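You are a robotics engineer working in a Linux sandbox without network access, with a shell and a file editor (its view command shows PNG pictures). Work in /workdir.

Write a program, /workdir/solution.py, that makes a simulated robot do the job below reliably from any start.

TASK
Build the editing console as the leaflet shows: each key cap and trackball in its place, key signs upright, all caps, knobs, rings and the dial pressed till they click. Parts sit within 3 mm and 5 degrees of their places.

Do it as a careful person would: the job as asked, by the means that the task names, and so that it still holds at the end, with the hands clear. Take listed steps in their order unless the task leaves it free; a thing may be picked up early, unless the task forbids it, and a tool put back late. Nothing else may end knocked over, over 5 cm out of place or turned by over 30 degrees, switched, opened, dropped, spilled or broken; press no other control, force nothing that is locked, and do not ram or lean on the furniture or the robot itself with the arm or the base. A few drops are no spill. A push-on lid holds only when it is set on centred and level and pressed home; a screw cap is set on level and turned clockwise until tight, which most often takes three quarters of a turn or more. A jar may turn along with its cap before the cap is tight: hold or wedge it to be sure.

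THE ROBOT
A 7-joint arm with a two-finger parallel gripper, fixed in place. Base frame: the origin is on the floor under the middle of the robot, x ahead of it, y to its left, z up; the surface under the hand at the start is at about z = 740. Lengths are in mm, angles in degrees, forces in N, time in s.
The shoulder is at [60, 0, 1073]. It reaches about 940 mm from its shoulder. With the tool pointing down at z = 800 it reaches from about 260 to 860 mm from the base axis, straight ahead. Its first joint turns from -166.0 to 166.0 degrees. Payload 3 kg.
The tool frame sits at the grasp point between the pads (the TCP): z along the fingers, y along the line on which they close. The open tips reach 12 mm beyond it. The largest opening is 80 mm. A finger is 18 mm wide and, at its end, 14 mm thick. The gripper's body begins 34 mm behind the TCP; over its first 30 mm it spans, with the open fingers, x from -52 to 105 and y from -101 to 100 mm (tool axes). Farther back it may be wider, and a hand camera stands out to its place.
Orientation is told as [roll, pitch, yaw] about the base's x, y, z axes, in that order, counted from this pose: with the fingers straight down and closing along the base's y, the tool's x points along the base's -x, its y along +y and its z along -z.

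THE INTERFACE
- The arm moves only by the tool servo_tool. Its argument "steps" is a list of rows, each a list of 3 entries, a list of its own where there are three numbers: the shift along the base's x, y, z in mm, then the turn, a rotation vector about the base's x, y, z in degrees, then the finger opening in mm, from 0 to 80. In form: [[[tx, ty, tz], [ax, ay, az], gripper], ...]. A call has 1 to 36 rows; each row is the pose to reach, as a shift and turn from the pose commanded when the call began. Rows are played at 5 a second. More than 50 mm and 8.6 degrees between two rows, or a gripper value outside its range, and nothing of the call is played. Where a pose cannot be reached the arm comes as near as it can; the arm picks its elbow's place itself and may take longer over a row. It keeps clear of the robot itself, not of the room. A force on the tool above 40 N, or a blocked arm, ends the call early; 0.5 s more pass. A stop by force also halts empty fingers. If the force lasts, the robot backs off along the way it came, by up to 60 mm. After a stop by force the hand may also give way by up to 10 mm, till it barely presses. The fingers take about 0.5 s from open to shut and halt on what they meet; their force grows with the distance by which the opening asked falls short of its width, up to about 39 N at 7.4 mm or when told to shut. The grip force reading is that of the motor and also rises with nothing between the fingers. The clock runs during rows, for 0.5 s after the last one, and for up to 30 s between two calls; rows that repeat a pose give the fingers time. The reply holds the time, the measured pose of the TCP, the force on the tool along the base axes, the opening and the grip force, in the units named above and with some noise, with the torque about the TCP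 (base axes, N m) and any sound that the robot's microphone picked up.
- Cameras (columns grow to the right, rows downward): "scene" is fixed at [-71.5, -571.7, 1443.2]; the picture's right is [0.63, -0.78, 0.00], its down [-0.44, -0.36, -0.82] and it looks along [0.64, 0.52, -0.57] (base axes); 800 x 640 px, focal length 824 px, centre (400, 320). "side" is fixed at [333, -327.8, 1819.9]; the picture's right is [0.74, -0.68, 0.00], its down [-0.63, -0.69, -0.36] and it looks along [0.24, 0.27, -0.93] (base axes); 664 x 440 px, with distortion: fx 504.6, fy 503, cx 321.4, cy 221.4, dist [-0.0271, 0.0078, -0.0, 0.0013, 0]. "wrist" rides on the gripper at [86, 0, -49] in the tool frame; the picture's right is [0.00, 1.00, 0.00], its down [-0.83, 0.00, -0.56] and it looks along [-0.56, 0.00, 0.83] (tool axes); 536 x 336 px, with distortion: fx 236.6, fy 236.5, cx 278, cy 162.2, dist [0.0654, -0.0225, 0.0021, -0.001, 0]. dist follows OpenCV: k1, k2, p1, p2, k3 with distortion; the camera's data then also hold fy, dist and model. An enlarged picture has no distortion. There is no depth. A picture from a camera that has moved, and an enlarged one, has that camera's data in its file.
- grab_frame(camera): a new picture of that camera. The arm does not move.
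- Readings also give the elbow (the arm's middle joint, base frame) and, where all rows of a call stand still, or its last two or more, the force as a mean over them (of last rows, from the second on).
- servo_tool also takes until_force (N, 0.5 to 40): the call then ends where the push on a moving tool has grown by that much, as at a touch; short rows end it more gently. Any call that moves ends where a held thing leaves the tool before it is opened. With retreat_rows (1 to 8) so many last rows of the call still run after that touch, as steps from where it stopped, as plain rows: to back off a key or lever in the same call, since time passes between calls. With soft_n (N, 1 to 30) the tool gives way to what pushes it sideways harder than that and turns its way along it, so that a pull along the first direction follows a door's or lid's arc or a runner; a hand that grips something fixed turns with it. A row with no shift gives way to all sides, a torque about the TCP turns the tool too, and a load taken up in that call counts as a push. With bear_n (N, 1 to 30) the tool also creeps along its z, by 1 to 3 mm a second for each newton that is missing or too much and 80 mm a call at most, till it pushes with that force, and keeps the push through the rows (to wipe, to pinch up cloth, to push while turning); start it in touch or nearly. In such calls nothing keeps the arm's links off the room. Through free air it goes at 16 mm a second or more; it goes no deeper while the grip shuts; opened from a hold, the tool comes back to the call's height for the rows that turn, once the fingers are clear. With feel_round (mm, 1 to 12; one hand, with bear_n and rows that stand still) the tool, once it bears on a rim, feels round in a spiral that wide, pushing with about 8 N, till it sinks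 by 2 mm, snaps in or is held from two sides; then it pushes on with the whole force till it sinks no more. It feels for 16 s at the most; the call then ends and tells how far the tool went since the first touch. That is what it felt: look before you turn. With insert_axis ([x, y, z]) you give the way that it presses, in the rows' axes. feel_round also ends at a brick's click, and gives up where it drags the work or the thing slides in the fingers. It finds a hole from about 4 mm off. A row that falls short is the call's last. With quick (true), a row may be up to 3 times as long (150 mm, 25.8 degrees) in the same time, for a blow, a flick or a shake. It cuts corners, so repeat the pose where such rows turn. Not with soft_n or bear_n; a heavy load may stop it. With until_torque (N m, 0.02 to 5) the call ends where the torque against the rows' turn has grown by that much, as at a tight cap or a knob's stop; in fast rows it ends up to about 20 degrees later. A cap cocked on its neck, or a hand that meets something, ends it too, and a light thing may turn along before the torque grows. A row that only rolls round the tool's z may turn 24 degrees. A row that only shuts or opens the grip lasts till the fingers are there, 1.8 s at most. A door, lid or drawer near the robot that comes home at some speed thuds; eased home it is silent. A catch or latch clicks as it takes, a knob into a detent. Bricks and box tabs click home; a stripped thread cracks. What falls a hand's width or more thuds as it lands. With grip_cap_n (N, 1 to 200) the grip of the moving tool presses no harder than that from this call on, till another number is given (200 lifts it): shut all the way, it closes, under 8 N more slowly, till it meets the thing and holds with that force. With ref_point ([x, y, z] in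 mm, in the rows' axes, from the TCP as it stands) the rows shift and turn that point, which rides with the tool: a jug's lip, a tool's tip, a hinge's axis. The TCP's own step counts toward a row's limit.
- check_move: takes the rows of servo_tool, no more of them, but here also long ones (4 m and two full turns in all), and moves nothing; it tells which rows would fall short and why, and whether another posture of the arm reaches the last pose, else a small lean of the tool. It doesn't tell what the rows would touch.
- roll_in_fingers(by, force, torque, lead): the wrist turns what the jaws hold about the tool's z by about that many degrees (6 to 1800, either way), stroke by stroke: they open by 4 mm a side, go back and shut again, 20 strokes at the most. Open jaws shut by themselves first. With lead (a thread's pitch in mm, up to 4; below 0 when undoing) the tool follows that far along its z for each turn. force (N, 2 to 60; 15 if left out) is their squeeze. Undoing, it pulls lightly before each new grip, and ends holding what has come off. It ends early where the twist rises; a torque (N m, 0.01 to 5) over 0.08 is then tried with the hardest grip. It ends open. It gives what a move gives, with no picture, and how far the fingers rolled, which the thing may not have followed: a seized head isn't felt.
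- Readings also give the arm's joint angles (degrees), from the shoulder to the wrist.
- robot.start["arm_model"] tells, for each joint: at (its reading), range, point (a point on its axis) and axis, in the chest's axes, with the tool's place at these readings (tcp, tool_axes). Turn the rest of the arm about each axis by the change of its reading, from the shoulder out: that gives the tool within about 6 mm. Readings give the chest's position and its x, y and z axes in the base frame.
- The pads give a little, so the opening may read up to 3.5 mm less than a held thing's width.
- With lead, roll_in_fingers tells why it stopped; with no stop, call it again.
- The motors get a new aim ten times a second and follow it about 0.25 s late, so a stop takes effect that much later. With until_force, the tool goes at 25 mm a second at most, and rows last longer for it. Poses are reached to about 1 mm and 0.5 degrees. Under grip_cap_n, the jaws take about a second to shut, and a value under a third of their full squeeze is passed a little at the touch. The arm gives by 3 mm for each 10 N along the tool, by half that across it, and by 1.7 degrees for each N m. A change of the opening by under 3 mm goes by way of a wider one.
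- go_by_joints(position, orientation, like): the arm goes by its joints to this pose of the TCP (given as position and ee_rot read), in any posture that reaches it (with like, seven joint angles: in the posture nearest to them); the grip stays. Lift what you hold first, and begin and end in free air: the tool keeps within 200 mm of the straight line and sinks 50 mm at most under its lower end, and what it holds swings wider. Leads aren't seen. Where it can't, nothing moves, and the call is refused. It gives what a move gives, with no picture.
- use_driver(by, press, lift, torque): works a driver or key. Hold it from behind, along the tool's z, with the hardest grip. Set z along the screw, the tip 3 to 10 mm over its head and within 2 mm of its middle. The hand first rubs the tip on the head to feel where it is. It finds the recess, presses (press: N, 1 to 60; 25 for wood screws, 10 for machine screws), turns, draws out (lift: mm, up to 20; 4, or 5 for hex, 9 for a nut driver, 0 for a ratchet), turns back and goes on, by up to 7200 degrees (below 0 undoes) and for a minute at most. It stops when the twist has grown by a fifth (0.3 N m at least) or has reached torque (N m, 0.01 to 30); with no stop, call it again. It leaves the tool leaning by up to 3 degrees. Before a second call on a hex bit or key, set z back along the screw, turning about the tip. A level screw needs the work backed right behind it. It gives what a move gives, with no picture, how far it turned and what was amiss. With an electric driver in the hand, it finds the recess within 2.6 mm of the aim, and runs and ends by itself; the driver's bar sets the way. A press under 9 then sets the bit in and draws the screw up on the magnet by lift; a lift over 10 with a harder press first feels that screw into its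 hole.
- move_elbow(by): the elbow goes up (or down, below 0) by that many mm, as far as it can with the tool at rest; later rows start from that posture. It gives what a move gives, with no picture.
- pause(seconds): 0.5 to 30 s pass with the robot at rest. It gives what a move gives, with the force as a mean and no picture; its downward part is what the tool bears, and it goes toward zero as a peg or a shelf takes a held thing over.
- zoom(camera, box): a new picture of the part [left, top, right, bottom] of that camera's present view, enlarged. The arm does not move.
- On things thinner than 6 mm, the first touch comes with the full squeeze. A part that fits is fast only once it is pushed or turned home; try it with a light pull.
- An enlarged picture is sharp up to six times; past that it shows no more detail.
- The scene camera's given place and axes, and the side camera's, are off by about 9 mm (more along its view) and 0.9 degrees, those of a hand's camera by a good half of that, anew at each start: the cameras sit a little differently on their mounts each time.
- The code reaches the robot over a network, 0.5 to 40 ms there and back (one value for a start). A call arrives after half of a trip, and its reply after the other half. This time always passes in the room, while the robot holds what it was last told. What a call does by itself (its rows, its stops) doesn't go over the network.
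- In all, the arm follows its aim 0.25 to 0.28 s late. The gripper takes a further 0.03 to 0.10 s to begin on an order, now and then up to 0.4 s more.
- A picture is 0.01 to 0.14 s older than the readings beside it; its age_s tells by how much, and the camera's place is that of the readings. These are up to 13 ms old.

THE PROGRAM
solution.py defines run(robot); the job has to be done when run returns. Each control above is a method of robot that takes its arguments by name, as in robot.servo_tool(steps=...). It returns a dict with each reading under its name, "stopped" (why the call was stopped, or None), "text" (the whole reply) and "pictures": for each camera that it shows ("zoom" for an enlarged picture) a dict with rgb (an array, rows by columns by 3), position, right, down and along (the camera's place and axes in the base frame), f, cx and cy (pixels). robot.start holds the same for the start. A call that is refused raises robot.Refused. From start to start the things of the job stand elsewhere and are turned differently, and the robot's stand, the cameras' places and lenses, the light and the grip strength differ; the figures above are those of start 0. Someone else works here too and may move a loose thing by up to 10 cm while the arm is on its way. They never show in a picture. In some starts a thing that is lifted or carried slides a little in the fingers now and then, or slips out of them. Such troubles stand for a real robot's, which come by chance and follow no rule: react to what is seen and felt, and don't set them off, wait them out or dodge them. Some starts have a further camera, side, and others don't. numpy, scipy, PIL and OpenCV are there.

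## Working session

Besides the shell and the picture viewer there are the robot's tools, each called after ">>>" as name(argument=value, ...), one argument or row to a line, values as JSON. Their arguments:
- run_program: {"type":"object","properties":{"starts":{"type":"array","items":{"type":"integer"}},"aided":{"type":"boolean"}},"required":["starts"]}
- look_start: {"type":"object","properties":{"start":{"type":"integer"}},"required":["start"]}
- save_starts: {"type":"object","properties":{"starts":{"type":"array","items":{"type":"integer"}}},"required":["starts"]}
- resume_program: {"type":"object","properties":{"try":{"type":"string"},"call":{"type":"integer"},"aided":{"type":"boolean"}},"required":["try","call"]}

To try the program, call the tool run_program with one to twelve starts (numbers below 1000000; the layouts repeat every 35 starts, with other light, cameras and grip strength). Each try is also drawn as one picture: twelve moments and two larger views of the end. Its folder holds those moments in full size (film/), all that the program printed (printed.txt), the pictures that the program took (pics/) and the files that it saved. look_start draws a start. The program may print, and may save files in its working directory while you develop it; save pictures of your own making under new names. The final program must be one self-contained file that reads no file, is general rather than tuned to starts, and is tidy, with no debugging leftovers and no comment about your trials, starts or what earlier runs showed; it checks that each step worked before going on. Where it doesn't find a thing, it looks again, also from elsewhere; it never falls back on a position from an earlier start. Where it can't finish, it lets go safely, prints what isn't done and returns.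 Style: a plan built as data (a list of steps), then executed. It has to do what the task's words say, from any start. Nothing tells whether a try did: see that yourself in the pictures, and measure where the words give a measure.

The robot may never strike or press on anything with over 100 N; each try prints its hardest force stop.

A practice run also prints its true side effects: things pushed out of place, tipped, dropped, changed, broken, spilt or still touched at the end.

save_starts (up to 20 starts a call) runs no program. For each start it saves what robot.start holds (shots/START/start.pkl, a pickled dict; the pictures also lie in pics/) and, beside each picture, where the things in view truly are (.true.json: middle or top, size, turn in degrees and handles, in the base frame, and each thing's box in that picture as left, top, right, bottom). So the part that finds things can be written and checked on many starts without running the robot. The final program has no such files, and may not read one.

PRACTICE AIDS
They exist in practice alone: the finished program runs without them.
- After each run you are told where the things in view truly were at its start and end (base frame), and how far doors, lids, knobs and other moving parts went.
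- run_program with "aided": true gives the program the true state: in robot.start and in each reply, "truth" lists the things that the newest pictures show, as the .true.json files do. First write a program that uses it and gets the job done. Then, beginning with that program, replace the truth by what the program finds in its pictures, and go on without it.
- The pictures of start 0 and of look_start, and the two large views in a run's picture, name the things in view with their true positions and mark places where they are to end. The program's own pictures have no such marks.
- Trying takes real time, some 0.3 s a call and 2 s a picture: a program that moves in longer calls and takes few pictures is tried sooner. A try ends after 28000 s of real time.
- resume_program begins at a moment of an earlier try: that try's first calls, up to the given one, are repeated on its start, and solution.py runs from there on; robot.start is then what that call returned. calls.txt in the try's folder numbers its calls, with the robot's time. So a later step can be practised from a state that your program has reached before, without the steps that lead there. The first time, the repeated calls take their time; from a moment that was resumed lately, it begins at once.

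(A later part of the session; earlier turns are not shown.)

```bash
cd /workdir && cat src/g_bench.py src/h_looks.py src/i_search.py
```

```text
# ---------------------------------------------------------------- the bench

@dataclass(eq=False)
class Thing:
    shape: object
    pose: np.ndarray
    support: float = 0.0  # how well the pictures bear it out
    misfits: dict = field(default_factory=dict)  # how far its colour is from that of each part
    name: str = ""  # known once it has been seen from close by
    fitted: bool = False  # seen to sit in its place

    @property
    def place(self):
        return self.pose[:3, 3]

    @property
    def skin(self):
        return apply(self.pose, self.shape.skin)

    def distance(self, points):
        return self.shape.distance((points - self.place) @ self.pose[:3, :3])


class Casing(Block):
    """The console's body, with the wells for the trackballs."""

    def distance(self, points):
        off_centre = np.min([length(points[..., :2] - socket) for socket in SOCKETS], axis=0)
        return np.maximum(super().distance(points), np.minimum(17.6 - off_centre, points[..., 2] - WELL_FLOOR))


def slab(x0, x1, y0, y1, top):
    return Thing(Block((x1 - x0, y1 - y0, 2 * top), 0.0), pose_of(((x0 + x1) / 2, (y0 + y1) / 2, 0.0)))


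def peg(x, y, diameter, top, bore=0.0):
    return Thing(Drum(diameter, 2 * top, bore), pose_of((x, y, 0.0)))


FLOORS = ((*BOARD, BOARD_TOP), (*NEXT_BOARD, BOARD_TOP), (*CONSOLE, PANEL_TOP))
CASING = Thing(Casing(2 * np.array((*CONSOLE[1::2], PANEL_TOP)), 0.0), pose_of())
LARGE_THINGS = (
    slab(*BOARD, BOARD_TOP), slab(*NEXT_BOARD, BOARD_TOP),
    slab(-80.0, 8.0, 470.0, 540.0, 98.0),  # the neighbour's posts
    slab(60.0, 155.0, 463.0, 550.0, 122.0),  # the neighbour's filter and fan
    slab(-110.0, 440.0, 580.0, 1100.0, 230.0),  # the rest of the neighbour's work
    slab(435.0, 600.0, -900.0, 1100.0, 1000.0),  # the wall
    Thing(Block((100.0, 430.0, 310.0), 0.0), pose_of((328.0, -182.0, 108.0), turn((0.0, 29.7, 0.0)))))  # the leaflet
FIXED_THINGS = (
    *LARGE_THINGS,
    slab(55.0, 162.0, 439.0, 560.0, 27.0),  # the filter's stand
    *(peg(x, 415.0, 26.0, 23.0) for x in (-71.0, -11.0, 50.0, 110.0)),  # the neighbour's nuts
    *(peg(x, -215.0, 32.0, 13.5, bore=22.0) for x in (-70.0, 0.0, 70.0)),  # wooden rests on the board
    peg(310.0, 178.0, 140.0, 30.0), peg(290.0, 510.0, 130.0, 30.0))  # the firm cores of two rags
CONSOLE_THINGS = (
    CASING, *(slab(x - 7.5, x + 7.5, y - 7.5, y + 7.5, 40.7) for x, y in STEMS),
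    *(peg(*at, 5.6, 46.3) for at in STEMS),
    *(peg(*at, 6.0, 50.0) for at in KNOB_SHAFTS), *(peg(*at, 42.7, 41.0, bore=35.3) for at in SOCKETS),
    peg(*JOG_SHAFT, 36.2, 42.0), peg(*JOG_SHAFT, 6.0, 53.0))
SCREENS = [(thing.pose, thing.shape.half - 1.0) for thing in (CASING, *LARGE_THINGS)]


def floor_height(points):
    return np.max([within(floor, points) * floor[4] for floor in FLOORS], axis=0)


class Obstacles:
    """The table, the fixed things, some parts, and the console, which may have slid a little."""

    def __init__(self, parts=(), drift=np.eye(4)):
        self.drift = drift
        self.things = [*FIXED_THINGS, *(Thing(thing.shape, drift @ thing.pose) for thing in CONSOLE_THINGS), *parts]
        self.low = np.array([thing.skin.min(axis=0) for thing in self.things]) - 1.0
        self.high = np.array([thing.skin.max(axis=0) for thing in self.things]) + 1.0

    def clearance(self, points, limit=0.0):
        """The least distance from the points to any obstacle, up to a limit; below 0 inside one."""
        least = min(points[:, 2].min(), limit)
        low, high = self.low - limit, self.high + limit
        near = np.flatnonzero(np.all((low < points.max(axis=0)) & (high > points.min(axis=0)), axis=1))
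        inside = np.logical_and.reduce([(points[:, k] > low[near, k, None]) & (points[:, k] < high[near, k, None])
                                        for k in range(3)])
        for k in np.flatnonzero(inside.any(axis=1)):
            least = min(least, self.things[near[k]].distance(points[inside[k]]).min())
        return least


BARE_BENCH = Obstacles()


# ---------------------------------------------------------------- colours and signs

FLOOR_TINTS = {0.0: (1.0, 1.0, 1.0), BOARD_TOP: (1.28, 1.09, 0.9), PANEL_TOP: (0.49, 0.5, 0.54)}
PARTS = {  # each part's shape, and its colour as a share of the table's
    "green cap": (CAP, (0.43, 1.03, 0.54)), "red cap": (CAP, (1.29, 0.41, 0.41)),
    "yellow cap": (CAP, (1.47, 1.34, 0.37)), "blue cap": (CAP, (0.39, 0.61, 1.42)),
    "purple cap": (CAP, (0.82, 0.46, 1.21)), "brown cap": (CAP, (0.85, 0.57, 0.46)),
    "orange cap": (CAP, (1.46, 0.81, 0.34)), "white cap": (CAP, (1.5, 1.51, 1.65)),
    "teal cap": (CAP, (0.34, 1.04, 1.14)), "pink cap": (CAP, (1.47, 0.93, 1.22)),
    "black ball": (BALL, (0.28, 0.27, 0.27)), "grey ball": (BALL, (0.76, 0.76, 0.8)),
    "white ball": (BALL, (1.27, 1.25, 1.26)), "knob": (KNOB, (0.37, 0.36, 0.4)),
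    "ball ring": (BALL_RING, (1.32, 1.34, 1.52)), "shuttle ring": (SHUTTLE_RING, (0.39, 0.39, 0.44)),
    "dial": (DIAL, (1.08, 1.08, 1.23))}
LETTERS = {  # each letter's width, and its stroke as x, y, x, y, ...
    "A": (72, (10, 64, 36, 5, 62, 64, 54, 46, 18, 46)),
    "C": (72, (61, 18, 53, 9, 39, 5, 19, 13, 11, 35, 19, 56, 39, 64, 53, 60, 62, 50)),
    "D": (72, (14, 6, 38, 6, 55, 14, 62, 35, 55, 55, 38, 63, 14, 63, 14, 6)),
    "I": (28, (14, 5, 14, 64)),
    "K": (72, (14, 5, 14, 64, 14, 45, 57, 5, 32, 30, 60, 64)),
    "M": (83, (14, 64, 14, 5, 20, 5, 42, 64, 63, 5, 69, 5, 69, 64)),
    "N": (72, (14, 64, 14, 5, 58, 64, 58, 5)),
    "O": (78, (39, 5, 19, 13, 11, 35, 19, 56, 39, 64, 59, 56, 67, 35, 59, 13, 39, 5)),
    "R": (72, (14, 64, 14, 6, 48, 6, 59, 14, 59, 28, 48, 37, 14, 37, 42, 37, 60, 64)),
    "T": (61, (6, 6, 55, 6, 30, 6, 30, 64)),
    "U": (72, (14, 5, 14, 46, 21, 60, 36, 64, 51, 60, 58, 46, 58, 5))}
WORDS = {"green cap": "IN", "red cap": "OUT", "yellow cap": "CUT", "blue cap": "MARK", "purple cap": "UNDO"}
SYMBOLS = {  # on a face of 240 units: arrowheads as their base and tip, and bars as their two sides
    "brown cap": ([(185, 82)], [(54, 82)]), "orange cap": ([(119, 41), (191, 117)], []),
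    "white cap": ([(75, 184)], []), "teal cap": ([(48, 125), (121, 198)], []), "pink cap": ([(56, 158)], [(159, 186)])}
LIGHT_MARKS = ("green cap", "red cap", "blue cap", "purple cap", "brown cap", "teal cap")
HOLE = "hole"
OVERTURN = pose_of(rotation=np.diag([1.0, -1.0, -1.0]))


def tint_of(thing, views):
    """The thing's colour as a share of the table's colour in the same light."""
    shape = thing.shape
    spokes = circle(np.arange(40) * np.pi / 20)
    inside = apply(thing.pose, spokes * 0.8 * shape.radius if shape in RINGS else 0.75 * shape.skin)
    around = np.concatenate([thing.place + spokes * (shape.span + gap) for gap in (5.0, 10.0, 16.0)])
    around[:, 2] = floor_height(around)
    floors = np.array([FLOOR_TINTS[height] for height in around[:, 2]])
    return np.mean([np.median(view.colours(inside), axis=0) / (np.median(view.colours(around) / floors, axis=0) + 1.0)
                    for view in views], axis=0)


def colour_misfits(thing, views):
    """For each part of the thing's shape, how far the thing's colour is from it; up to about 1 is usual."""
    seen = np.log(tint_of(thing, views) + 0.2)
    misfits = {}
    for name, (shape, tint) in PARTS.items():
        if shape is thing.shape:
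            known = np.log(np.add(tint, 0.2))
            shade = np.mean(seen - known)
            misfits[name] = np.hypot(length(seen - known - shade) / (0.09 + 0.3 * known.std()),
                                     shade / (0.6 if shape in (BALL_RING, DIAL) else 0.22))
    return misfits


@cache
def drawn_mark(name):
    """The inner 16 mm of a face with a cap's sign or with a hole, at 4 pixels per mm."""
    face = np.zeros((240, 240), np.uint8)
    if name in WORDS:
        widths = [LETTERS[letter][0] for letter in WORDS[name]]
        size = min(1.13, 173.0 / sum(widths))
        for k, letter in enumerate(WORDS[name]):
            stroke = np.reshape(LETTERS[letter][1], (-1, 2)) + (sum(widths[:k]) - sum(widths) / 2, -36.0)
            cv2.polylines(face, [np.int32(120.5 + size * stroke)], False, 255, round(13 * size))
    elif name in SYMBOLS:
        for base, tip in SYMBOLS[name][0]:
            cv2.fillPoly(face, [np.int32([(base, 65), (base, 174), (tip, 120)])], 255)
        for left, right in SYMBOLS[name][1]:
            face[65:175, left:right] = 255
    else:
        cv2.circle(face, (120, 120), 42, 255, -1)
    mark = cv2.GaussianBlur(cv2.resize(np.float32(face), (80, 80), interpolation=cv2.INTER_AREA), (0, 0), 0.8)
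    return mark[8:-8, 8:-8] * (1 if name in LIGHT_MARKS else -1)


def unshaded(image, seen):
    """The seen part of an image, less its gradual changes."""
    weight = np.float32(seen)
    shading = cv2.GaussianBlur(image * weight, (0, 0), 10.0) / (cv2.GaussianBlur(weight, (0, 0), 10.0) + 1e-6)
    return (image - shading) * weight


def top_faces(shape, pose, views):
    """The inner 18 mm of the shape's top, with its x pointing up, and the part of it that is in sight, per view."""
    steps = np.arange(8.875, -9.0, -0.25)
    points = apply(pose, grid(steps, steps, shape.height / 2))
    faces = []
    for view in views:
        seen = view.shows(points) & ~view.hides(points - 5.0 * UP)
        if unit(view.eye - pose[:3, 3]) @ pose[:3, 2] > 0.35 and seen.mean() > 0.4:
            face = np.sqrt(view.colours(points)).mean(axis=-1)
            faces.append((unshaded(cv2.GaussianBlur(face, (0, 0), 0.7), seen), seen))
    return faces


def mark_likeness(faces, name, quarter_turns=0):
    """How well the faces show the mark, turned anticlockwise by so many quarters."""
    mark = np.rot90(drawn_mark(name), quarter_turns)
    return np.mean([cv2.matchTemplate(face, unshaded(mark, seen[4:-4, 4:-4]), cv2.TM_CCOEFF_NORMED).max()
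                    for face, seen in faces] or [0.0])


def read_sign(pose, views, misfits):
    """The likeness, the name and the true pose of a cap with this top, or with this top turned by quarters."""
    faces = top_faces(CAP, pose, views)
    readings = [(mark_likeness(faces, name, k), name, pose @ pose_of(rotation=turn_z(90.0 * k)))
                for name in misfits if misfits[name] < min(misfits.values()) + 1.5 for k in range(4)]
    return max(readings, key=lambda reading: reading[0] - 0.1 * misfits[reading[1]])


# ---------------------------------------------------------------- finding parts in pictures

# What a part must show from close by; more for those that the shadows in an empty socket resemble.
LEAST_SUPPORT = dict.fromkeys(PART_SHAPES, 0.44) | {KNOB: 0.54, BALL: 0.48}


def either_way_up(shape, rotations):
    """The rotations, and their overturned twins for the shapes whose top and foot differ in outline."""
    return rotations + [rotation @ OVERTURN[:3, :3] for rotation in rotations if shape in (BALL_RING, DIAL)]


def attitudes(shape, tilts, step):
    """Rotations of the shape that are tilted by these angles and about a step apart otherwise."""
    if shape is BALL:
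        return [np.eye(3)]
    rotations = []
    for tilt in tilts:
        count = max(1, 4 * round(90.0 * np.sin(np.radians(tilt)) / step))
        for bearing in np.arange(count) * 360.0 / count:
            for spin in np.arange(0.0, 90.0, step) if shape is CAP else (0.0,):
                rotations.append(turn_z(bearing) @ turn((0.0, tilt, 0.0)) @ turn_z(spin))
    return either_way_up(shape, rotations)


@cache
def ways_to_lie(shape, at_a_step, propped=False):
    """Heights of the shape's middle with its rotations: flat or on a board's edge, on its side, and propped up."""
    flat = attitudes(shape, (0.0,), 15.0)
    if shape is BALL:
        return [(shape.radius, flat)]
    if at_a_step:
        tilt = 370.0 / shape.radius
        flat += attitudes(shape, (tilt,), min(1.5 * tilt, 30.0))
    sideways = [turn_z(bearing) @ turn((0.0, 90.0, 0.0)) for bearing in range(0, 180, 15)]
    ways = [(shape.height / 2, flat), (shape.width / 2, either_way_up(shape, sideways))]
    for tilt in range(0, 76, 15) if propped else ():
        height = -(shape.skin @ turn((0.0, tilt, 0.0))[2]).min() + 14.0 * (tilt == 0)
        ways.append((height, attitudes(shape, (tilt,), 22.5 if shape is CAP else 15.0)))
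    return ways


def fit(shape, pose, views, **options):
    pose = refine(shape, pose, views, **options)
    return Thing(shape, pose, support=np.mean([support(shape, pose, view) ** 0.5 for view in views]) ** 2)


def credit(thing):
    """The thing's support, weighed by how well its shape shows, and less if it is on its side, as parts seldom are."""
    stance = 1.0 if abs(thing.pose[2, 2]) > 0.6 else 0.85 if thing.shape in (CAP, KNOB) else 0.7
    return thing.support * stance * {BALL: 0.86, DIAL: 1.15}.get(thing.shape, 1.0)


def overlap(one, other):
    """Whether two things share so much room that only one of them can be there. A ring fits round a fitted ball."""
    if {one.shape, other.shape} == {BALL, BALL_RING} and (one if one.shape is BALL else other).fitted:
        return False
    apart = length(one.place - other.place)
    return apart < one.shape.span + other.shape.span and (
        apart < 8.0 or min(one.distance(other.skin).min(), other.distance(one.skin).min()) < -3.5)


def on_a_place(shape, pose, obstacles):
    """Whether the pose is on or just over a place that is meant for the shape."""
    middle = apply(inverse(obstacles.drift), pose[:3, 3])
    return any(PARTS[step.part][0] is shape and -2.5 < middle[2] - step.place[2] < 14.0
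               and length(middle[:2] - step.place[:2]) < 3.0 for step in PLAN)


def can_lie_there(thing, obstacles):
    return abs(obstacles.clearance(thing.skin, 5.0)) < 3.5 or on_a_place(thing.shape, thing.pose, obstacles)


def spot_parts(views, area, obstacles, lost_shape):
    """What may be parts within a rectangle of the bench, going by outline and colour. A lost one may lie anyhow."""
    edges = [np.linspace(low, high, int(np.ceil((high - low) / 48.0)) + 1) for low, high in (area[:2], area[2:])]
    for (x0, x1), (y0, y1) in itertools.product(*map(itertools.pairwise, edges)):
        around = grid(np.arange(x0 - 15.0, x1 + 15.0), np.arange(y0 - 15.0, y1 + 15.0), 15.0)
        if min(view.busyness(around) for view in views) < 15.0:
            continue
        floors = floor_height(around)
        levels = np.unique(np.r_[floors.ravel(), floors.min() + 4.5 * (np.ptp(floors) > 0)])
        if floors.max() == PANEL_TOP:
            levels = np.r_[levels, PANEL_TOP + 5.0, PANEL_TOP - 10.0]
        plane = grid(np.arange(x0, x1, 0.9), np.arange(y0, y1, 0.9), 0.0).reshape(-1, 3)
        for shape in PART_SHAPES:
            for height, rotations in ways_to_lie(shape, len(levels) > 1, shape is lost_shape):
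                scan = Scan(views, np.concatenate([plane + (level + height) * UP for level in levels]))
                likeness, pose = scan.best(shape, rotations)[0]
                if likeness > 0.42 and (shape in RINGS or BARE_BENCH.clearance(pose[None, :3, 3], 5.0) > 2.0
                                        or on_a_place(shape, pose, obstacles)):
                    thing = fit(shape, pose, views, reaches=(2.5, 2.0, 1.5, 1.0))
                    if not can_lie_there(thing, obstacles):  # depth is what far views tell least well
                        thing = fit(shape, pose, views, reaches=(1.5, 1.0), freedom=(1, 1, 0, 0, 0, 1))
                    thing.misfits = colour_misfits(thing, views)
                    if credit(thing) > 0.33 and min(thing.misfits.values()) < 2.0 and can_lie_there(thing, obstacles):
                        yield thing


def pin_down(thing, views, obstacles):
    """The best fit of the thing's shape near its supposed pose in close views, or None."""
    shape = thing.shape
    coarse = [view.reduced(26.0 / (shape.span + 4.0) / view.scale(thing.place)) for view in views]
    steps = np.arange(-7.0, 7.1, 1.0)
    scan = Scan(coarse, thing.place + np.array(list(itertools.product(steps, repeat=3))))
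    poses = [thing.pose] + [pose for _, rotations in ways_to_lie(shape, True)
                            for _, pose in scan.best(shape, rotations, 2)]
    best = None
    for thorough in (False, True):
        if thorough:
            poses = [pose for _, pose in scan.best(shape, attitudes(shape, range(10, 91, 10), 13.0), 12)]
        for pose in poses:
            found = fit(shape, refine(shape, pose, coarse, (2.5, 2.0, 1.5)), views, reaches=(1.5, 1.0, 0.7, 0.5))
            if can_lie_there(found, obstacles) and (best is None or found.support > best.support):
                best = found
        if best and best.support > (0.55 if abs(best.pose[2, 2]) > 0.995 else 0.8):
            break
    if best and (shape is BALL or abs(best.pose[2, 2]) > (0.985 if shape is DIAL else 0.997)):
        best.pose = pose_of(best.place, turn(-lean_of(best.pose[:3, 2] * np.sign(best.pose[2, 2]))) @ best.pose[:3, :3])
        best = fit(shape, best.pose, views, reaches=(0.7, 0.5), freedom=(1, 1, 1, 0, 0, shape is CAP))
    if best and not within(CONSOLE, best.place):
        best.pose = shifted(best.pose, -BARE_BENCH.clearance(best.skin) * UP)
    return best


def recognise(thing, views, obstacles, names):
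    """Which of the named parts' shapes close views show at a supposed part's place, in its pose; or None."""
    shapes = [shape for shape in PART_SHAPES if any(PARTS[name][0] is shape for name in names)]
    fits = [pin_down(thing, views, obstacles) if thing.shape in shapes else None]
    if fits[0] is None or fits[0].support < 0.72:
        foot = np.r_[thing.place[:2], thing.skin[:, 2].min()]
        fits += [pin_down(Thing(shape, pose_of(foot + shape.height / 2 * UP)), views, obstacles)
                 for shape in shapes if shape is not thing.shape]
    DEBUG("shapes", [round(f.support, 2) if f else None for f in fits])
    return max((found for found in fits if found and found.support > LEAST_SUPPORT[found.shape]), default=None,
               key=lambda found: found.support + credit(found) - 0.1 * min(colour_misfits(found, views).values()))


def identify(thing, views, names):
    """Gives the thing one of the names and finds which way up it is. Returns whether the views leave no doubt."""
    thing.misfits = {name: misfit for name, misfit in colour_misfits(thing, views).items() if name in names}
    if thing.name in thing.misfits and within(CONSOLE, thing.place):  # the glossy panel is a poor gauge of colour
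        thing.misfits[thing.name] *= 0.5
    thing.name = min(thing.misfits, key=thing.misfits.get)
    poses = sorted((thing.pose, thing.pose @ OVERTURN), key=lambda pose: -pose[2, 2])
    supports = np.array([np.mean([support(thing.shape, pose, view) for view in views]) for pose in poses])
    if thing.shape in (BALL, *RINGS):
        thing.pose = poses[np.argmax(supports) if thing.shape is BALL_RING else 0]
        return True
    faces = [top_faces(thing.shape, pose, views) for pose in poses]
    holes = np.array([mark_likeness(side, HOLE) for side in faces])
    if thing.shape is not CAP:
        thing.pose = poses[np.argmax(supports + [0.3 - hole if side else 0.0 for side, hole in zip(faces, holes)])]
        DEBUG("holes", holes)
        return holes.max() > 0.5 or np.ptp(supports) > 0.15 or all(faces) or thing.pose[2, 2] > 0.6
    signs, names, poses = zip(*(read_sign(pose, views, thing.misfits) for pose in poses))
    votes = np.maximum(signs, 0.3) - np.maximum(holes, 0.3)
    top = np.argmax(votes)
    thing.name, thing.pose = names[top], poses[top]
    DEBUG("sign", names, np.array(signs), holes)
    return max(signs[top], holes[1 - top]) > 0.6 and np.ptp(votes) > 0.08


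def pose_in_hand(part, view):
    """Where a held part sits between the pads. Its supposed pose stands unless the view speaks against it."""
    shape, freedom, reaches = part.shape, (1, 1, 1, 0, part.shape is not BALL, 0), (1.0, 0.7, 0.5, 0.4)
    near = max((fit(shape, shifted(part.pose, z * UP), [view], reaches=reaches, freedom=(0, 1, 1, 0, 0, 0))
                for z in (-0.8, 0.8)), key=lambda thing: thing.support)
    coarse = [view.reduced(40.0 / (shape.span + 4.0) / view.scale(part.place))]
    pitches = (0,) if shape is BALL else range(-40, 41, 4)
    rotations = [turn((0.0, pitch, 0.0)) @ part.pose[:3, :3] for pitch in pitches]
    ray = unit((part.place - view.eye) * (1, 0, 1))
    across = np.arange(-14.0, 14.1, 0.4)[:, None] * np.cross(ray, (0.0, 1.0, 0.0))
    guesses = [guess for depth in range(-12, 13, 2)
               for guess in Scan(coarse, part.place + depth * ray + across).best(shape, rotations, 3)]
    fits = [fit(shape, refine(shape, pose, coarse, (1.5, 1.0), freedom), [view], reaches=reaches, freedom=freedom)
            for _, pose in sorted(guesses, key=lambda guess: -guess[0])[:12]]

    def belief(thing):
        change = length((thing.place - part.place)[::2]) + 0.2 * angle_between(thing.pose[:3, 2], part.pose[:3, 2])
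        return thing.support + 0.1 * (thing is near) - 0.008 * change

    best = max([near, *fits], key=belief)
    slid = best.support > 0.3 and (best is not near or abs(best.place[2] - part.place[2]) > 1.5)
    DEBUG("in hand", *[f"{t.place - part.place} {wrapped(pitch_of(t.pose) - pitch_of(part.pose)):.1f} s={t.support:.2f};" for t in (near, max(fits, key=belief))], "SLID" if slid else "", KEEP("held", part, [view]))
    return pose_of(best.place * (1, 0, 1), best.pose[:3, :3]) if slid else part.pose
```

```bash
cd /workdir && cat src/j_hand.py src/k_eyes.py
```

```text
# ---------------------------------------------------------------- planning grasps

TIGHT, ROOMY = 1.3, 5.0  # the margins that the fingers must have and that they should have
PITCH_RANGE = (-30.0, 48.0)  # how far the hand leans at the table, with the camera's side down and up
HOVER = 100.0


@cache
def hand_points(opening, margin):
    """Points on the fingers, the gripper's body, the camera and the wrist, in the tool frame."""
    points = []
    for z in (13.0, 9.0, 4.0, -3.0, -12.0, -22.0, -34.0):
        half, thick = 9.0 + margin, 14.0 + margin + 0.26 * (12.0 - z)
        for x, y in itertools.product(np.linspace(-half, half, 5), np.linspace(0.0, thick, 4)):
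            if z == 13.0 or abs(x) == half or y == thick:
                points += [(x, opening / 2 + y, z), (x, -opening / 2 - y, z)]
    margin *= 2.0
    xs, ys = np.linspace(-52.0 - margin, 34.0 + margin, 7), np.linspace(-101.0 - margin, 101.0 + margin, 15)
    for x, y in itertools.product(xs, ys):
        points.append((x, y, margin - (46.0 if x < -45.0 else 37.0)))
        if x in xs[[0, -1]] or y in ys[[0, -1]]:
            points += [(x, y, -70.0), (x, y, -105.0)]
    for x, z in ((72.0, -56.0), (88.0, -50.0), (105.0, -54.0), (122.0, -75.0), (105.0, -95.0), (70.0, -120.0)):
        points += [(x + margin, y, z) for y in (-14.0 - margin, 0.0, 14.0 + margin)]
    spokes = circle(np.arange(16) * np.pi / 8)
    return np.concatenate([points, *((85.0 + margin) * spokes + z * UP for z in (-150.0, -210.0, -280.0))])


@cache
def wrist_points(margin):
    """Points on the wrist joint, which juts out to one side, with its axis as z."""
    spokes = circle(np.arange(20) * np.pi / 10)
    return np.concatenate([(52.0 + 2.0 * margin) * spokes + z * UP for z in np.linspace(-55.0, 132.0 + margin, 10)])


def wrist_pose(tool, shoulder):
    """The pose of the wrist joint, for an arm that has its elbow up."""
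    axis, flange = tool[:3, 2], apply(tool, (0.0, 0.0, -207.0))
    inward = unit(shoulder - flange)
    for _ in range(3):
        span = shoulder - flange - 88.0 * inward
        along = min(392.0, (length(span) ** 2 + 392.8 ** 2 - 326.6 ** 2) / (2 * length(span)))
        span = unit(span)
        forearm = along * span + np.sqrt(392.8 ** 2 - along ** 2) * unit(UP - span[2] * span)
        inward = unit(forearm - (forearm @ axis) * axis)
        inward *= np.sign(inward @ span)
    return pose_of(flange + 88.0 * inward, np.column_stack([axis, inward, np.cross(axis, inward)]))


@dataclass
class Grasp:
    tool: np.ndarray  # the tool's pose on the bench
    held: np.ndarray  # the part's pose in the tool frame
    opening: float
    square: bool  # by the flanks, as is needed to fit the part; any other grasp serves only to move it


def pitch_of(held):
    """How far the hand leans, with the camera's side up, when the part that it holds is upright."""
    return heading((-held[2, 2], held[0, 2]))


def landing(held):
    """How best to set a held part down: the hand's pitch, the part's tilt at rest, and how far it topples."""
    pitch = pitch_of(held)
    for tilt, most in ((0.0, 43.0), (90.0, 20.0), (180.0, 180.0)):
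        wanted = pitch - np.copysign(tilt, pitch)
        allowed = np.clip(wanted, *PITCH_RANGE)
        if abs(wanted - allowed) <= most:
            return allowed, tilt, abs(wanted - allowed)


def backed_off(tool, distance):
    """The tool drawn upward, but not along the line on which the fingers close."""
    return shifted(tool, distance * unit(UP - tool[2, 1] * tool[:3, 1]))


def closing_lines(part):
    """Yields hand attitudes, each with the turn that the closing fingers give the part and whether it is square."""
    for spin in np.arange(0.0, 360.0, 90.0 if part.shape is CAP else 15.0):
        line = part.pose[:3, :3] @ turn_z(spin)[:, 1]
        slope = 90.0 - angle_between(line, UP)
        for levelling in {0.0, np.clip(slope, -12.0, 12.0) * (abs(slope) > 3.0)} if abs(slope) < 35.0 else ():
            yield (turn_z(heading(line) - 90.0) @ turn((slope - levelling, 0.0, 0.0)),
                   levelling * unit(np.cross(UP, line)), True)
    if part.shape is CAP or part.pose[2, 2] < 0.9:
        yield from ((turn_z(yaw), np.zeros(3), False) for yaw in np.arange(0.0, 360.0, 15.0))


def holds(shape, attitude):
    """Places for a part's middle between the pads, each with a cost for a weak hold."""
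    skin = shape.skin @ attitude.T
    depths = np.arange(5.0 if shape is BALL else 8.0, 20.5, 1.5)
    offsets = grid((0.0, -3.0, 3.0, -6.0, 6.0), depths, 0.0).reshape(-1, 3)[:, [0, 2, 1]]
    shares = 1.0
    for side in (skin[:, 1], -skin[:, 1]):
        touching = skin[side > side.max() - 0.6] + offsets[:, None]
        margins = 12.0 - np.maximum(np.abs(touching[..., 0]), touching[..., 2])
        shares = np.minimum(shares, np.clip(margins / 3.0, 0.0, 1.0).mean(axis=1))
    weight = 300.0 if shape is BALL else 50.0
    return [(weight * (1.0 - share) ** 2 + 0.15 * offset[0] ** 2 + 0.2 * offset[2], offset)
            for share, offset in zip(shares, offsets) if share > 0.05]


def all_grasps(part):
    """Ways to take a part, each with a cost."""
    for hand, nudge, square in closing_lines(part):
        for pitch in np.arange(-36.0, 55.0, 6.0):
            rotation = hand @ turn((0.0, pitch, 0.0)) @ TOOL_DOWN
            attitude = TOOL_DOWN if part.shape is BALL else rotation.T @ turn(nudge) @ part.pose[:3, :3]
            _, tilt, topple = landing(attitude)
            rights_it = square and tilt <= (90.0 if part.pose[2, 2] < -0.4 else 0.0)
            cost = 0.15 * abs(pitch_of(attitude)) + 0.3 * (topple + length(nudge)) if rights_it else 60.0
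            width = np.ptp(part.shape.skin @ attitude[1]).round()
            for (weakness, offset), gap in itertools.product(holds(part.shape, attitude), (9.0, 5.0)):
                yield (cost + 0.1 * abs(pitch) + weakness + 1.5 * (9.0 - gap),
                       Grasp(pose_of(part.place - rotation @ offset, rotation), pose_of(offset, attitude),
                             width + gap, square))


class Planner:
    """Chooses grasps and places to let go at, among the parts as they lie now."""

    SET_ASIDE_COST = 18.0

    def __init__(self, arm, obstacles):
        self.arm, self.obstacles = arm, obstacles
        self.shoulder, self.yaw = arm.shoulder, arm.yaw_of(arm.pose)

    def room(self, tool, opening, margin=TIGHT):
        """0 if the hand has this margin all round, else less."""
        return min(self.obstacles.clearance(apply(tool, hand_points(opening, margin))),
                   self.obstacles.clearance(apply(wrist_pose(tool, self.shoulder), wrist_points(margin))))

    def fits(self, tool, opening):
        """Whether the hand can come down to this pose."""
        return (self.arm.spare_reach(tool) >= 0.0 and self.room(tool, opening) >= 0.0
                and all(self.room(backed_off(tool, up), opening) >= 0.0 for up in (12.0, 30.0, 70.0)))

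    def awkwardness(self, tool, opening):
        """A cost for a hand that is cramped or an arm that is strained."""
        return self.arm.strain(tool) - 1.5 * self.room(shifted(tool, -1.8 * UP), opening, ROOMY)

    def turning(self, tool):
        return 0.015 * abs(self.arm.yaw_of(tool) - self.yaw)

    def seatings(self, shape, held, place, slack):
        """Yields the tool poses that bring a held part upright to its place, with so much slack for the fingertips."""
        for yaw in (0.0,) if shape is CAP else np.arange(0.0, 360.0, 15.0):
            tool = self.obstacles.drift @ pose_of(place, turn_z(yaw)) @ inverse(held)
            if abs(pitch_of(held)) < 22.0 + 3.0 * slack and self.fits(shifted(tool, slack * UP), shape.width + 5.0):
                yield tool

    def seating(self, shape, held, place):
        return min(self.seatings(shape, held, place, 2.0), default=None,
                   key=lambda tool: self.awkwardness(tool, shape.width + 5.0) + self.turning(tool))

    def grasps(self, part, place=None):
        """Yields the grasps that the hand has room for, the best first; one that serves the place is better."""
        serves, waiting = {}, []
        for order, (cost, grasp) in enumerate(sorted(all_grasps(part), key=lambda entry: entry[0])):
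            while waiting and waiting[0][0] <= cost:
                yield heapq.heappop(waiting)[2]
            if self.fits(grasp.tool, grasp.opening):
                key = tuple(grasp.held[:3, 0 if part.shape is CAP else 2:].round(2).ravel())
                if key not in serves:
                    serves[key] = place is None or (
                        grasp.square and next(self.seatings(part.shape, grasp.held, place, -0.3), None) is not None)
                cost += self.awkwardness(grasp.tool, grasp.opening) + self.turning(grasp.tool)
                heapq.heappush(waiting, (cost + self.SET_ASIDE_COST * (not serves[key]), order, grasp))
        yield from (grasp for _, _, grasp in sorted(waiting))

    def free_spots(self, shape, near, away_from=None):
        """Level places with room for the fingers all round a part, the handiest first."""
        spots = grid(np.arange(-240.0, 130.0, 15.0), np.arange(-300.0, 310.0, 15.0), 0.0).reshape(-1, 3)
        spots = spots[~within(CONSOLE, spots, 20.0)]
        spots[:, 2] = floor_height(spots)
        costs = 0.4 * length(spots - near) + 0.3 * length(spots) + np.abs(length(spots - self.shoulder) - 620.0)
        disc = np.concatenate([circle(np.arange(24) * np.pi / 12) * r for r in np.arange(shape.span + 32.0, 0.0, -8.0)])
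        for spot in spots[np.argsort(costs)]:
            if (np.ptp(floor_height(spot + disc)) == 0 and self.obstacles.clearance(spot + disc + 3.0 * UP) >= 0.0
                    and (away_from is None or length(spot - away_from) > 130.0)):
                yield spot

    def set_downs(self, load, pitch, opening, spot):
        """The tool poses of this pitch that set a held part down at the spot, the best first."""
        tools = []
        for yaw in np.arange(0.0, 360.0, 20.0):
            tool = pose_of(spot, turn_z(yaw) @ turn((0.0, pitch, 0.0)) @ TOOL_DOWN)
            points = apply(tool, np.r_[load.skin, hand_points(opening, TIGHT)])
            tools.append(shifted(tool, (spot[2] + 0.1 - points[:, 2].min()) * UP))
        outward = unit((spot - self.shoulder)[:2])
        return sorted((tool for tool in tools if self.fits(tool, opening)),
                      key=lambda tool: self.turning(tool) + 8.0 * abs(tool[:2, 2] @ outward))

    def ways(self, goal, opening, load):
        """Yields waypoints through free air to the goal, for a hand with a load of points."""
        start = self.arm.pose
        middle = 0.15 * self.shoulder
        for roundabout, height in itertools.product((False, True), (86.0, 110.0, 150.0, 220.0, 320.0)):
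            ends = [shifted(pose, max(0.0, height - pose[2, 3]) * UP) for pose in (start, goal)]
            stops = [pose_of((*middle[:2], pose[2, 3]), pose[:3, :3]) for pose in ends if roundabout]
            way = [ends[0], *stops, ends[1]]
            poses = [pose for a, b in itertools.pairwise(way) for pose in self.arm.between(a, b, 25.0)]
            slack = min(0.0, self.room(start, opening, ROOMY), self.room(goal, opening, ROOMY)) * (height > 300.0)
            if all(self.arm.spare_reach(pose) > -5.0 and self.room(pose, opening, ROOMY) >= slack
                   and self.obstacles.clearance(apply(pose, load), 8.0) >= 8.0 for pose in poses):
                yield way[int(start[2, 3] >= height):] + [goal] * int(goal[2, 3] < height)


# ---------------------------------------------------------------- moving about and looking

CUBE = np.array(list(itertools.product((-1.0, 1.0), repeat=3)))
MAIN_AREAS = [(x, x + 185.0, y, y + 280.0) for k, x in enumerate((-300.0, -115.0, 70.0))
              for y in (-420.0, -140.0, 140.0)[::(-1) ** k]]
OUTER_AREAS = [(255.0, 400.0, 270.0, 470.0), (-300.0, -115.0, 420.0, 660.0), (-115.0, 70.0, 400.0, 480.0),
               (70.0, 255.0, 400.0, 480.0), *((-410.0, -300.0, y, y + 280.0) for y in (-420.0, -140.0, 140.0))]
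ALL_AREAS = MAIN_AREAS + OUTER_AREAS
HALF_AREAS = [(x0, x1, *ys) for x0, x1, y0, y1 in ALL_AREAS for ys in itertools.pairwise((y0, (y0 + y1) / 2, y1))]
SURVEY_HEIGHT = 390.0
BALL_STRIDE = 14.0  # a ball is carried slowly, so that it would not roll far if it fell


class Scout:
    """Takes the hand about the bench and keeps track of the parts."""

    def __init__(self, arm, camera):
        self.arm, self.camera = arm, camera
        self.parts = []
        self.last_seen = {}
        self.drift = np.eye(4)  # how far the console has slid on the bench

    @property
    def wanted(self):
        """The names of the parts that are yet to be fitted."""
        return Counter(step.part for step in PLAN) - Counter(part.name for part in self.parts if part.fitted)

    def planner(self, *spared):
        return Planner(self.arm, Obstacles([part for part in self.parts if part not in spared], self.drift))

    def travel(self, goal, opening=None, load=None, then=()):
        """Goes to a pose, if a way leads there and on to the further poses. Returns whether it went."""
        opening = self.arm.opening if opening is None else opening
        skin = load.skin if load else np.zeros((1, 3))
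        stride = BALL_STRIDE if load and load.shape is BALL else Arm.ROW_SHIFT
        self.arm.untwist()
        planner = self.planner()
        for way in itertools.islice(planner.ways(goal, round(max(opening, self.arm.width)), skin), 0, 8, 5):
            poses = self.arm.through([*way, *then])
            easy = all(pose[2, 2] < -0.96 and self.arm.strain(pose) < 3.0 for pose in poses)
            if easy or self.arm.reaches(poses):
                self.arm.opening = opening
                arrived = self.arm.move(*way, stride=stride)
                self.arm.raise_elbow()
                return arrived
        return False

    def view(self, points):
        """A view of the points that knows what the fingers and the large things hide."""
        middle = self.arm.width / 2 + 12.0
        fingers = [(self.arm.pose @ pose_of((0.0, y, -14.0)), np.array((9.5, 10.2, 26.5))) for y in (-middle, middle)]
        return self.camera.view(points, fingers + SCREENS)

    def look(self, place, radius, dislike):
        """A close view of a place, from the direction that is least disliked and quickly reached."""
        planner, start = self.planner(), self.arm.pose
        sideways = np.cross(unit((place - planner.shoulder) * (1, 1, 0)), UP)
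        rays = [turn((side, -slant, 0.0)) @ UP for side in (-28.0, 0.0, 28.0) for slant in (12.0, 26.0, 40.0)]
        choices = []
        for swing, lean in itertools.product(range(-300, 301, 30), (0.0, 20.0, 35.0)):
            rotation = tool_rotation(planner.yaw + swing, lean * sideways)
            if abs(self.arm.yaw_of(pose_of(place, rotation)) - planner.yaw - swing) > 1.0:
                continue
            for ray, distance in itertools.product(rays, (200.0, 260.0, 330.0)):
                direction = -rotation @ ray
                tool = self.camera.tool_pose(place + distance * direction, rotation)
                effort = max(abs(swing) / 8.0, length(tool[:3, 3] - start[:3, 3]) / 45.0)
                effort += self.arm.strain(tool) + 0.2 * lean
                choices.append((effort + 0.07 * distance + dislike(direction), tool, direction))
        for _, tool, direction in sorted(choices, key=lambda choice: choice[0]):
            sight = place + np.arange(45.0, 200.0, 15.0)[:, None] * direction
            if (tool[2, 3] >= HOVER and self.arm.spare_reach(tool) > 10.0 and BARE_BENCH.clearance(sight, 15.0) >= 15.0
                    and planner.room(tool, 80.0, ROOMY) >= 0.0 and self.travel(tool, 80.0)):
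                return self.view(place + 0.8 * radius * CUBE)
        raise Trouble("the camera cannot get a view of the place")

    def look_twice(self, place, radius):
        first = self.look(place, radius, lambda direction: 0.3 * abs(angle_between(direction, UP) - 38.0))
        return [first, self.look(place, radius, lambda direction: 0.05 * angle_between(direction, UP)
                                 + 0.5 * max(0.0, 48.0 - angle_between(direction, first.eye - place)))]

    def survey(self, area, sought=None, height=SURVEY_HEIGHT):
        """Looks at a rectangle of the bench from two sides and brings the list of parts in it up to date."""
        x0, x1, y0, y1 = area
        middle = np.array(((x0 + x1) / 2, (y0 + y1) / 2, 15.0))
        views = []
        for side in sorted((-135.0, 135.0), key=lambda y: abs(middle[1] + y - self.arm.pose[1, 3])):
            eye = np.array((0.8 * middle[0] - 100.0, 0.95 * middle[1] + side, height))
            outward = unit((eye - self.arm.shoulder) * (1, 1, 0))
            for shift in sorted(range(-300, 301, 20), key=abs):
                pitch = 24.0 - heading((height - 10.0, middle[0] - eye[0] - shift * outward[0]))
                tool = self.camera.tool_pose(eye + shift * outward, tool_rotation(0.0, (0.0, pitch, 0.0)))
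                if self.arm.spare_reach(tool) > 10.0 and self.travel(tool, 80.0):
                    views.append(self.view(grid((x0 - 28.0, x1 + 28.0), (y0 - 28.0, y1 + 28.0), 15.0)))
                    break
        if len(views) < 2:
            return
        obstacles = Obstacles([part for part in self.parts if part.fitted], self.drift)
        spotted = [thing for thing in spot_parts(views, area, obstacles, sought and PARTS[sought][0])
                   if sought in thing.misfits or not within(CONSOLE, thing.place)]
        DEBUG("survey", area, len(spotted), KEEP("survey", area, views))
        kept = [part for part in self.parts if part.fitted or not within(area, part.place)
                or (part.name and min(support(part.shape, part.pose, view) for view in views) > 0.3)]
        self.parts = []
        for thing in sorted(kept + spotted, reverse=True, key=lambda t: (t.fitted, bool(t.name), credit(t))):
            rival = next((other for other in self.parts if overlap(thing, other)), None)
            if thing.fitted or rival is None:
                self.parts.append(thing)
            elif not rival.name:
                rival.misfits = {name: misfit + 1.0 for name, misfit in thing.misfits.items()} | rival.misfits

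    def examine(self, thing, sought=""):
        """Looks closely at a supposed part. Returns the part that is there, named and measured, or None."""
        reach = thing.shape.span + 12.0
        views = self.look_twice(thing.place, reach)
        self.parts.remove(thing)
        obstacles = Obstacles([part for part in self.parts if part.name and not overlap(part, thing)], self.drift)
        part = recognise(thing, views, obstacles, self.wanted)
        DEBUG("examine", SAY(thing), "->", SAY(part), KEEP("examine", thing, views))
        if part is None:
            return None
        part.name = sought
        sure = identify(part, views, self.wanted)
        for face in (part.pose[:3, 2], -part.pose[:3, 2]):
            if not sure and face[2] > -0.6:
                views.append(self.look(part.place, reach, lambda direction: 0.6 * angle_between(direction, face)))
                part.pose = (pin_down(part, views, obstacles) or part).pose
                sure = identify(part, views, self.wanted)
        DEBUG("is", SAY(part), sure, len(views), KEEP("identify", part, views))
        if not (sure or abs(part.pose[2, 2]) < 0.6 or part.support > 0.7) or part.misfits[part.name] > 3.0:
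            return None
        self.note(part)
        return part

    def note(self, part):
        self.parts = [other for other in self.parts if other.fitted or not overlap(part, other)] + [part]
        self.last_seen[part.name] = part.place

    def glance(self, part):
        """The part as one view from where the hand is shows it near its supposed pose, or None."""
        view = self.view(part.place + (part.shape.span + 6.0) * CUBE)
        seen = fit(part.shape, part.pose, [view], reaches=(2.0, 1.5, 1.0, 0.7, 0.5),
                   freedom=(1, 1, 0, 0, 0, part.shape is not BALL))
        DEBUG("sees", part.name, seen.place - part.place, angle_between(seen.pose[:3, 0], part.pose[:3, 0]), seen.support, KEEP("sees", part, [view]))
        if seen.support < 0.35 or length(seen.place - part.place) > 2.5:
            return None
        seen.name = part.name
        identify(seen, [view], self.wanted)
        return seen

    def sits_at(self, part, step, high=2.0):
        """Whether the step's part is centred on its place, the right way round, and at most so high above it."""
        pose = inverse(self.drift @ pose_of(step.place)) @ part.pose
        return (part.name == step.part and length(pose[:2, 3]) < 2.5 and -2.5 < pose[2, 3] < high
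                and (part.shape is BALL or pose[2, 2] > 0.98)
                and (part.shape is not CAP or abs(heading(pose[:, 0])) < 4.0))

    def track_console(self):
        view = self.look(COLOUR_BARS.mean(axis=0), 115.0, lambda direction: angle_between(direction, (-0.3, 0.0, 1.0)))
        drift = console_drift(view, self.drift)
        DEBUG("drift", None if drift is None else (drift[:2, 3], heading(drift[:, 0])), KEEP("drift", None, [view]))
        if drift is not None:
            for part in self.parts:
                if within(CONSOLE, part.place):
                    part.pose = drift @ inverse(self.drift) @ part.pose
            self.drift = drift

    def search(self, name, areas, thorough):
        """Surveys areas and examines suspects, outward from where the part was last seen, until it turns up."""
        cleared = []
        while True:
            loose = [part for part in self.parts if not part.fitted and part not in cleared]
            suspects = [part for part in loose if part.name in ("", name) and part.misfits.get(name, 9.0) < 3.0]
            if name not in self.last_seen:
                likeliest = max(suspects, key=lambda part: credit(part) - 0.2 * part.misfits[name], default=None)
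                self.last_seen[name] = likeliest.place if likeliest else np.array((600.0, 600.0, 0.0))
            near = self.last_seen[name][:2]
            leads = [(length(near - part.place[:2]), part) for part in (loose if thorough else suspects)]
            leads += [(length(near - np.clip(near, area[::2], area[1::2])) + 100.0, area) for area in areas]
            if not leads:
                return None
            lead = min(leads, key=lambda entry: entry[0])[1]
            if lead in areas:
                areas = [area for area in areas if area != lead]
                self.survey(lead, name, height=290.0 if thorough else SURVEY_HEIGHT)
            elif (part := self.examine(lead, name)) and part.name == name:
                return part
            else:
                cleared.append(part)

    def find(self, name):
        """The loose part of this name, freshly measured."""
        part = self.search(name, ALL_AREAS, thorough=False) or self.search(name, HALF_AREAS, thorough=True)
        if part is None:
            raise Missing(f"the {name} was not found")
        self.parts = [other for other in self.parts if other.name or not within(CONSOLE, other.place)]
        return part
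```

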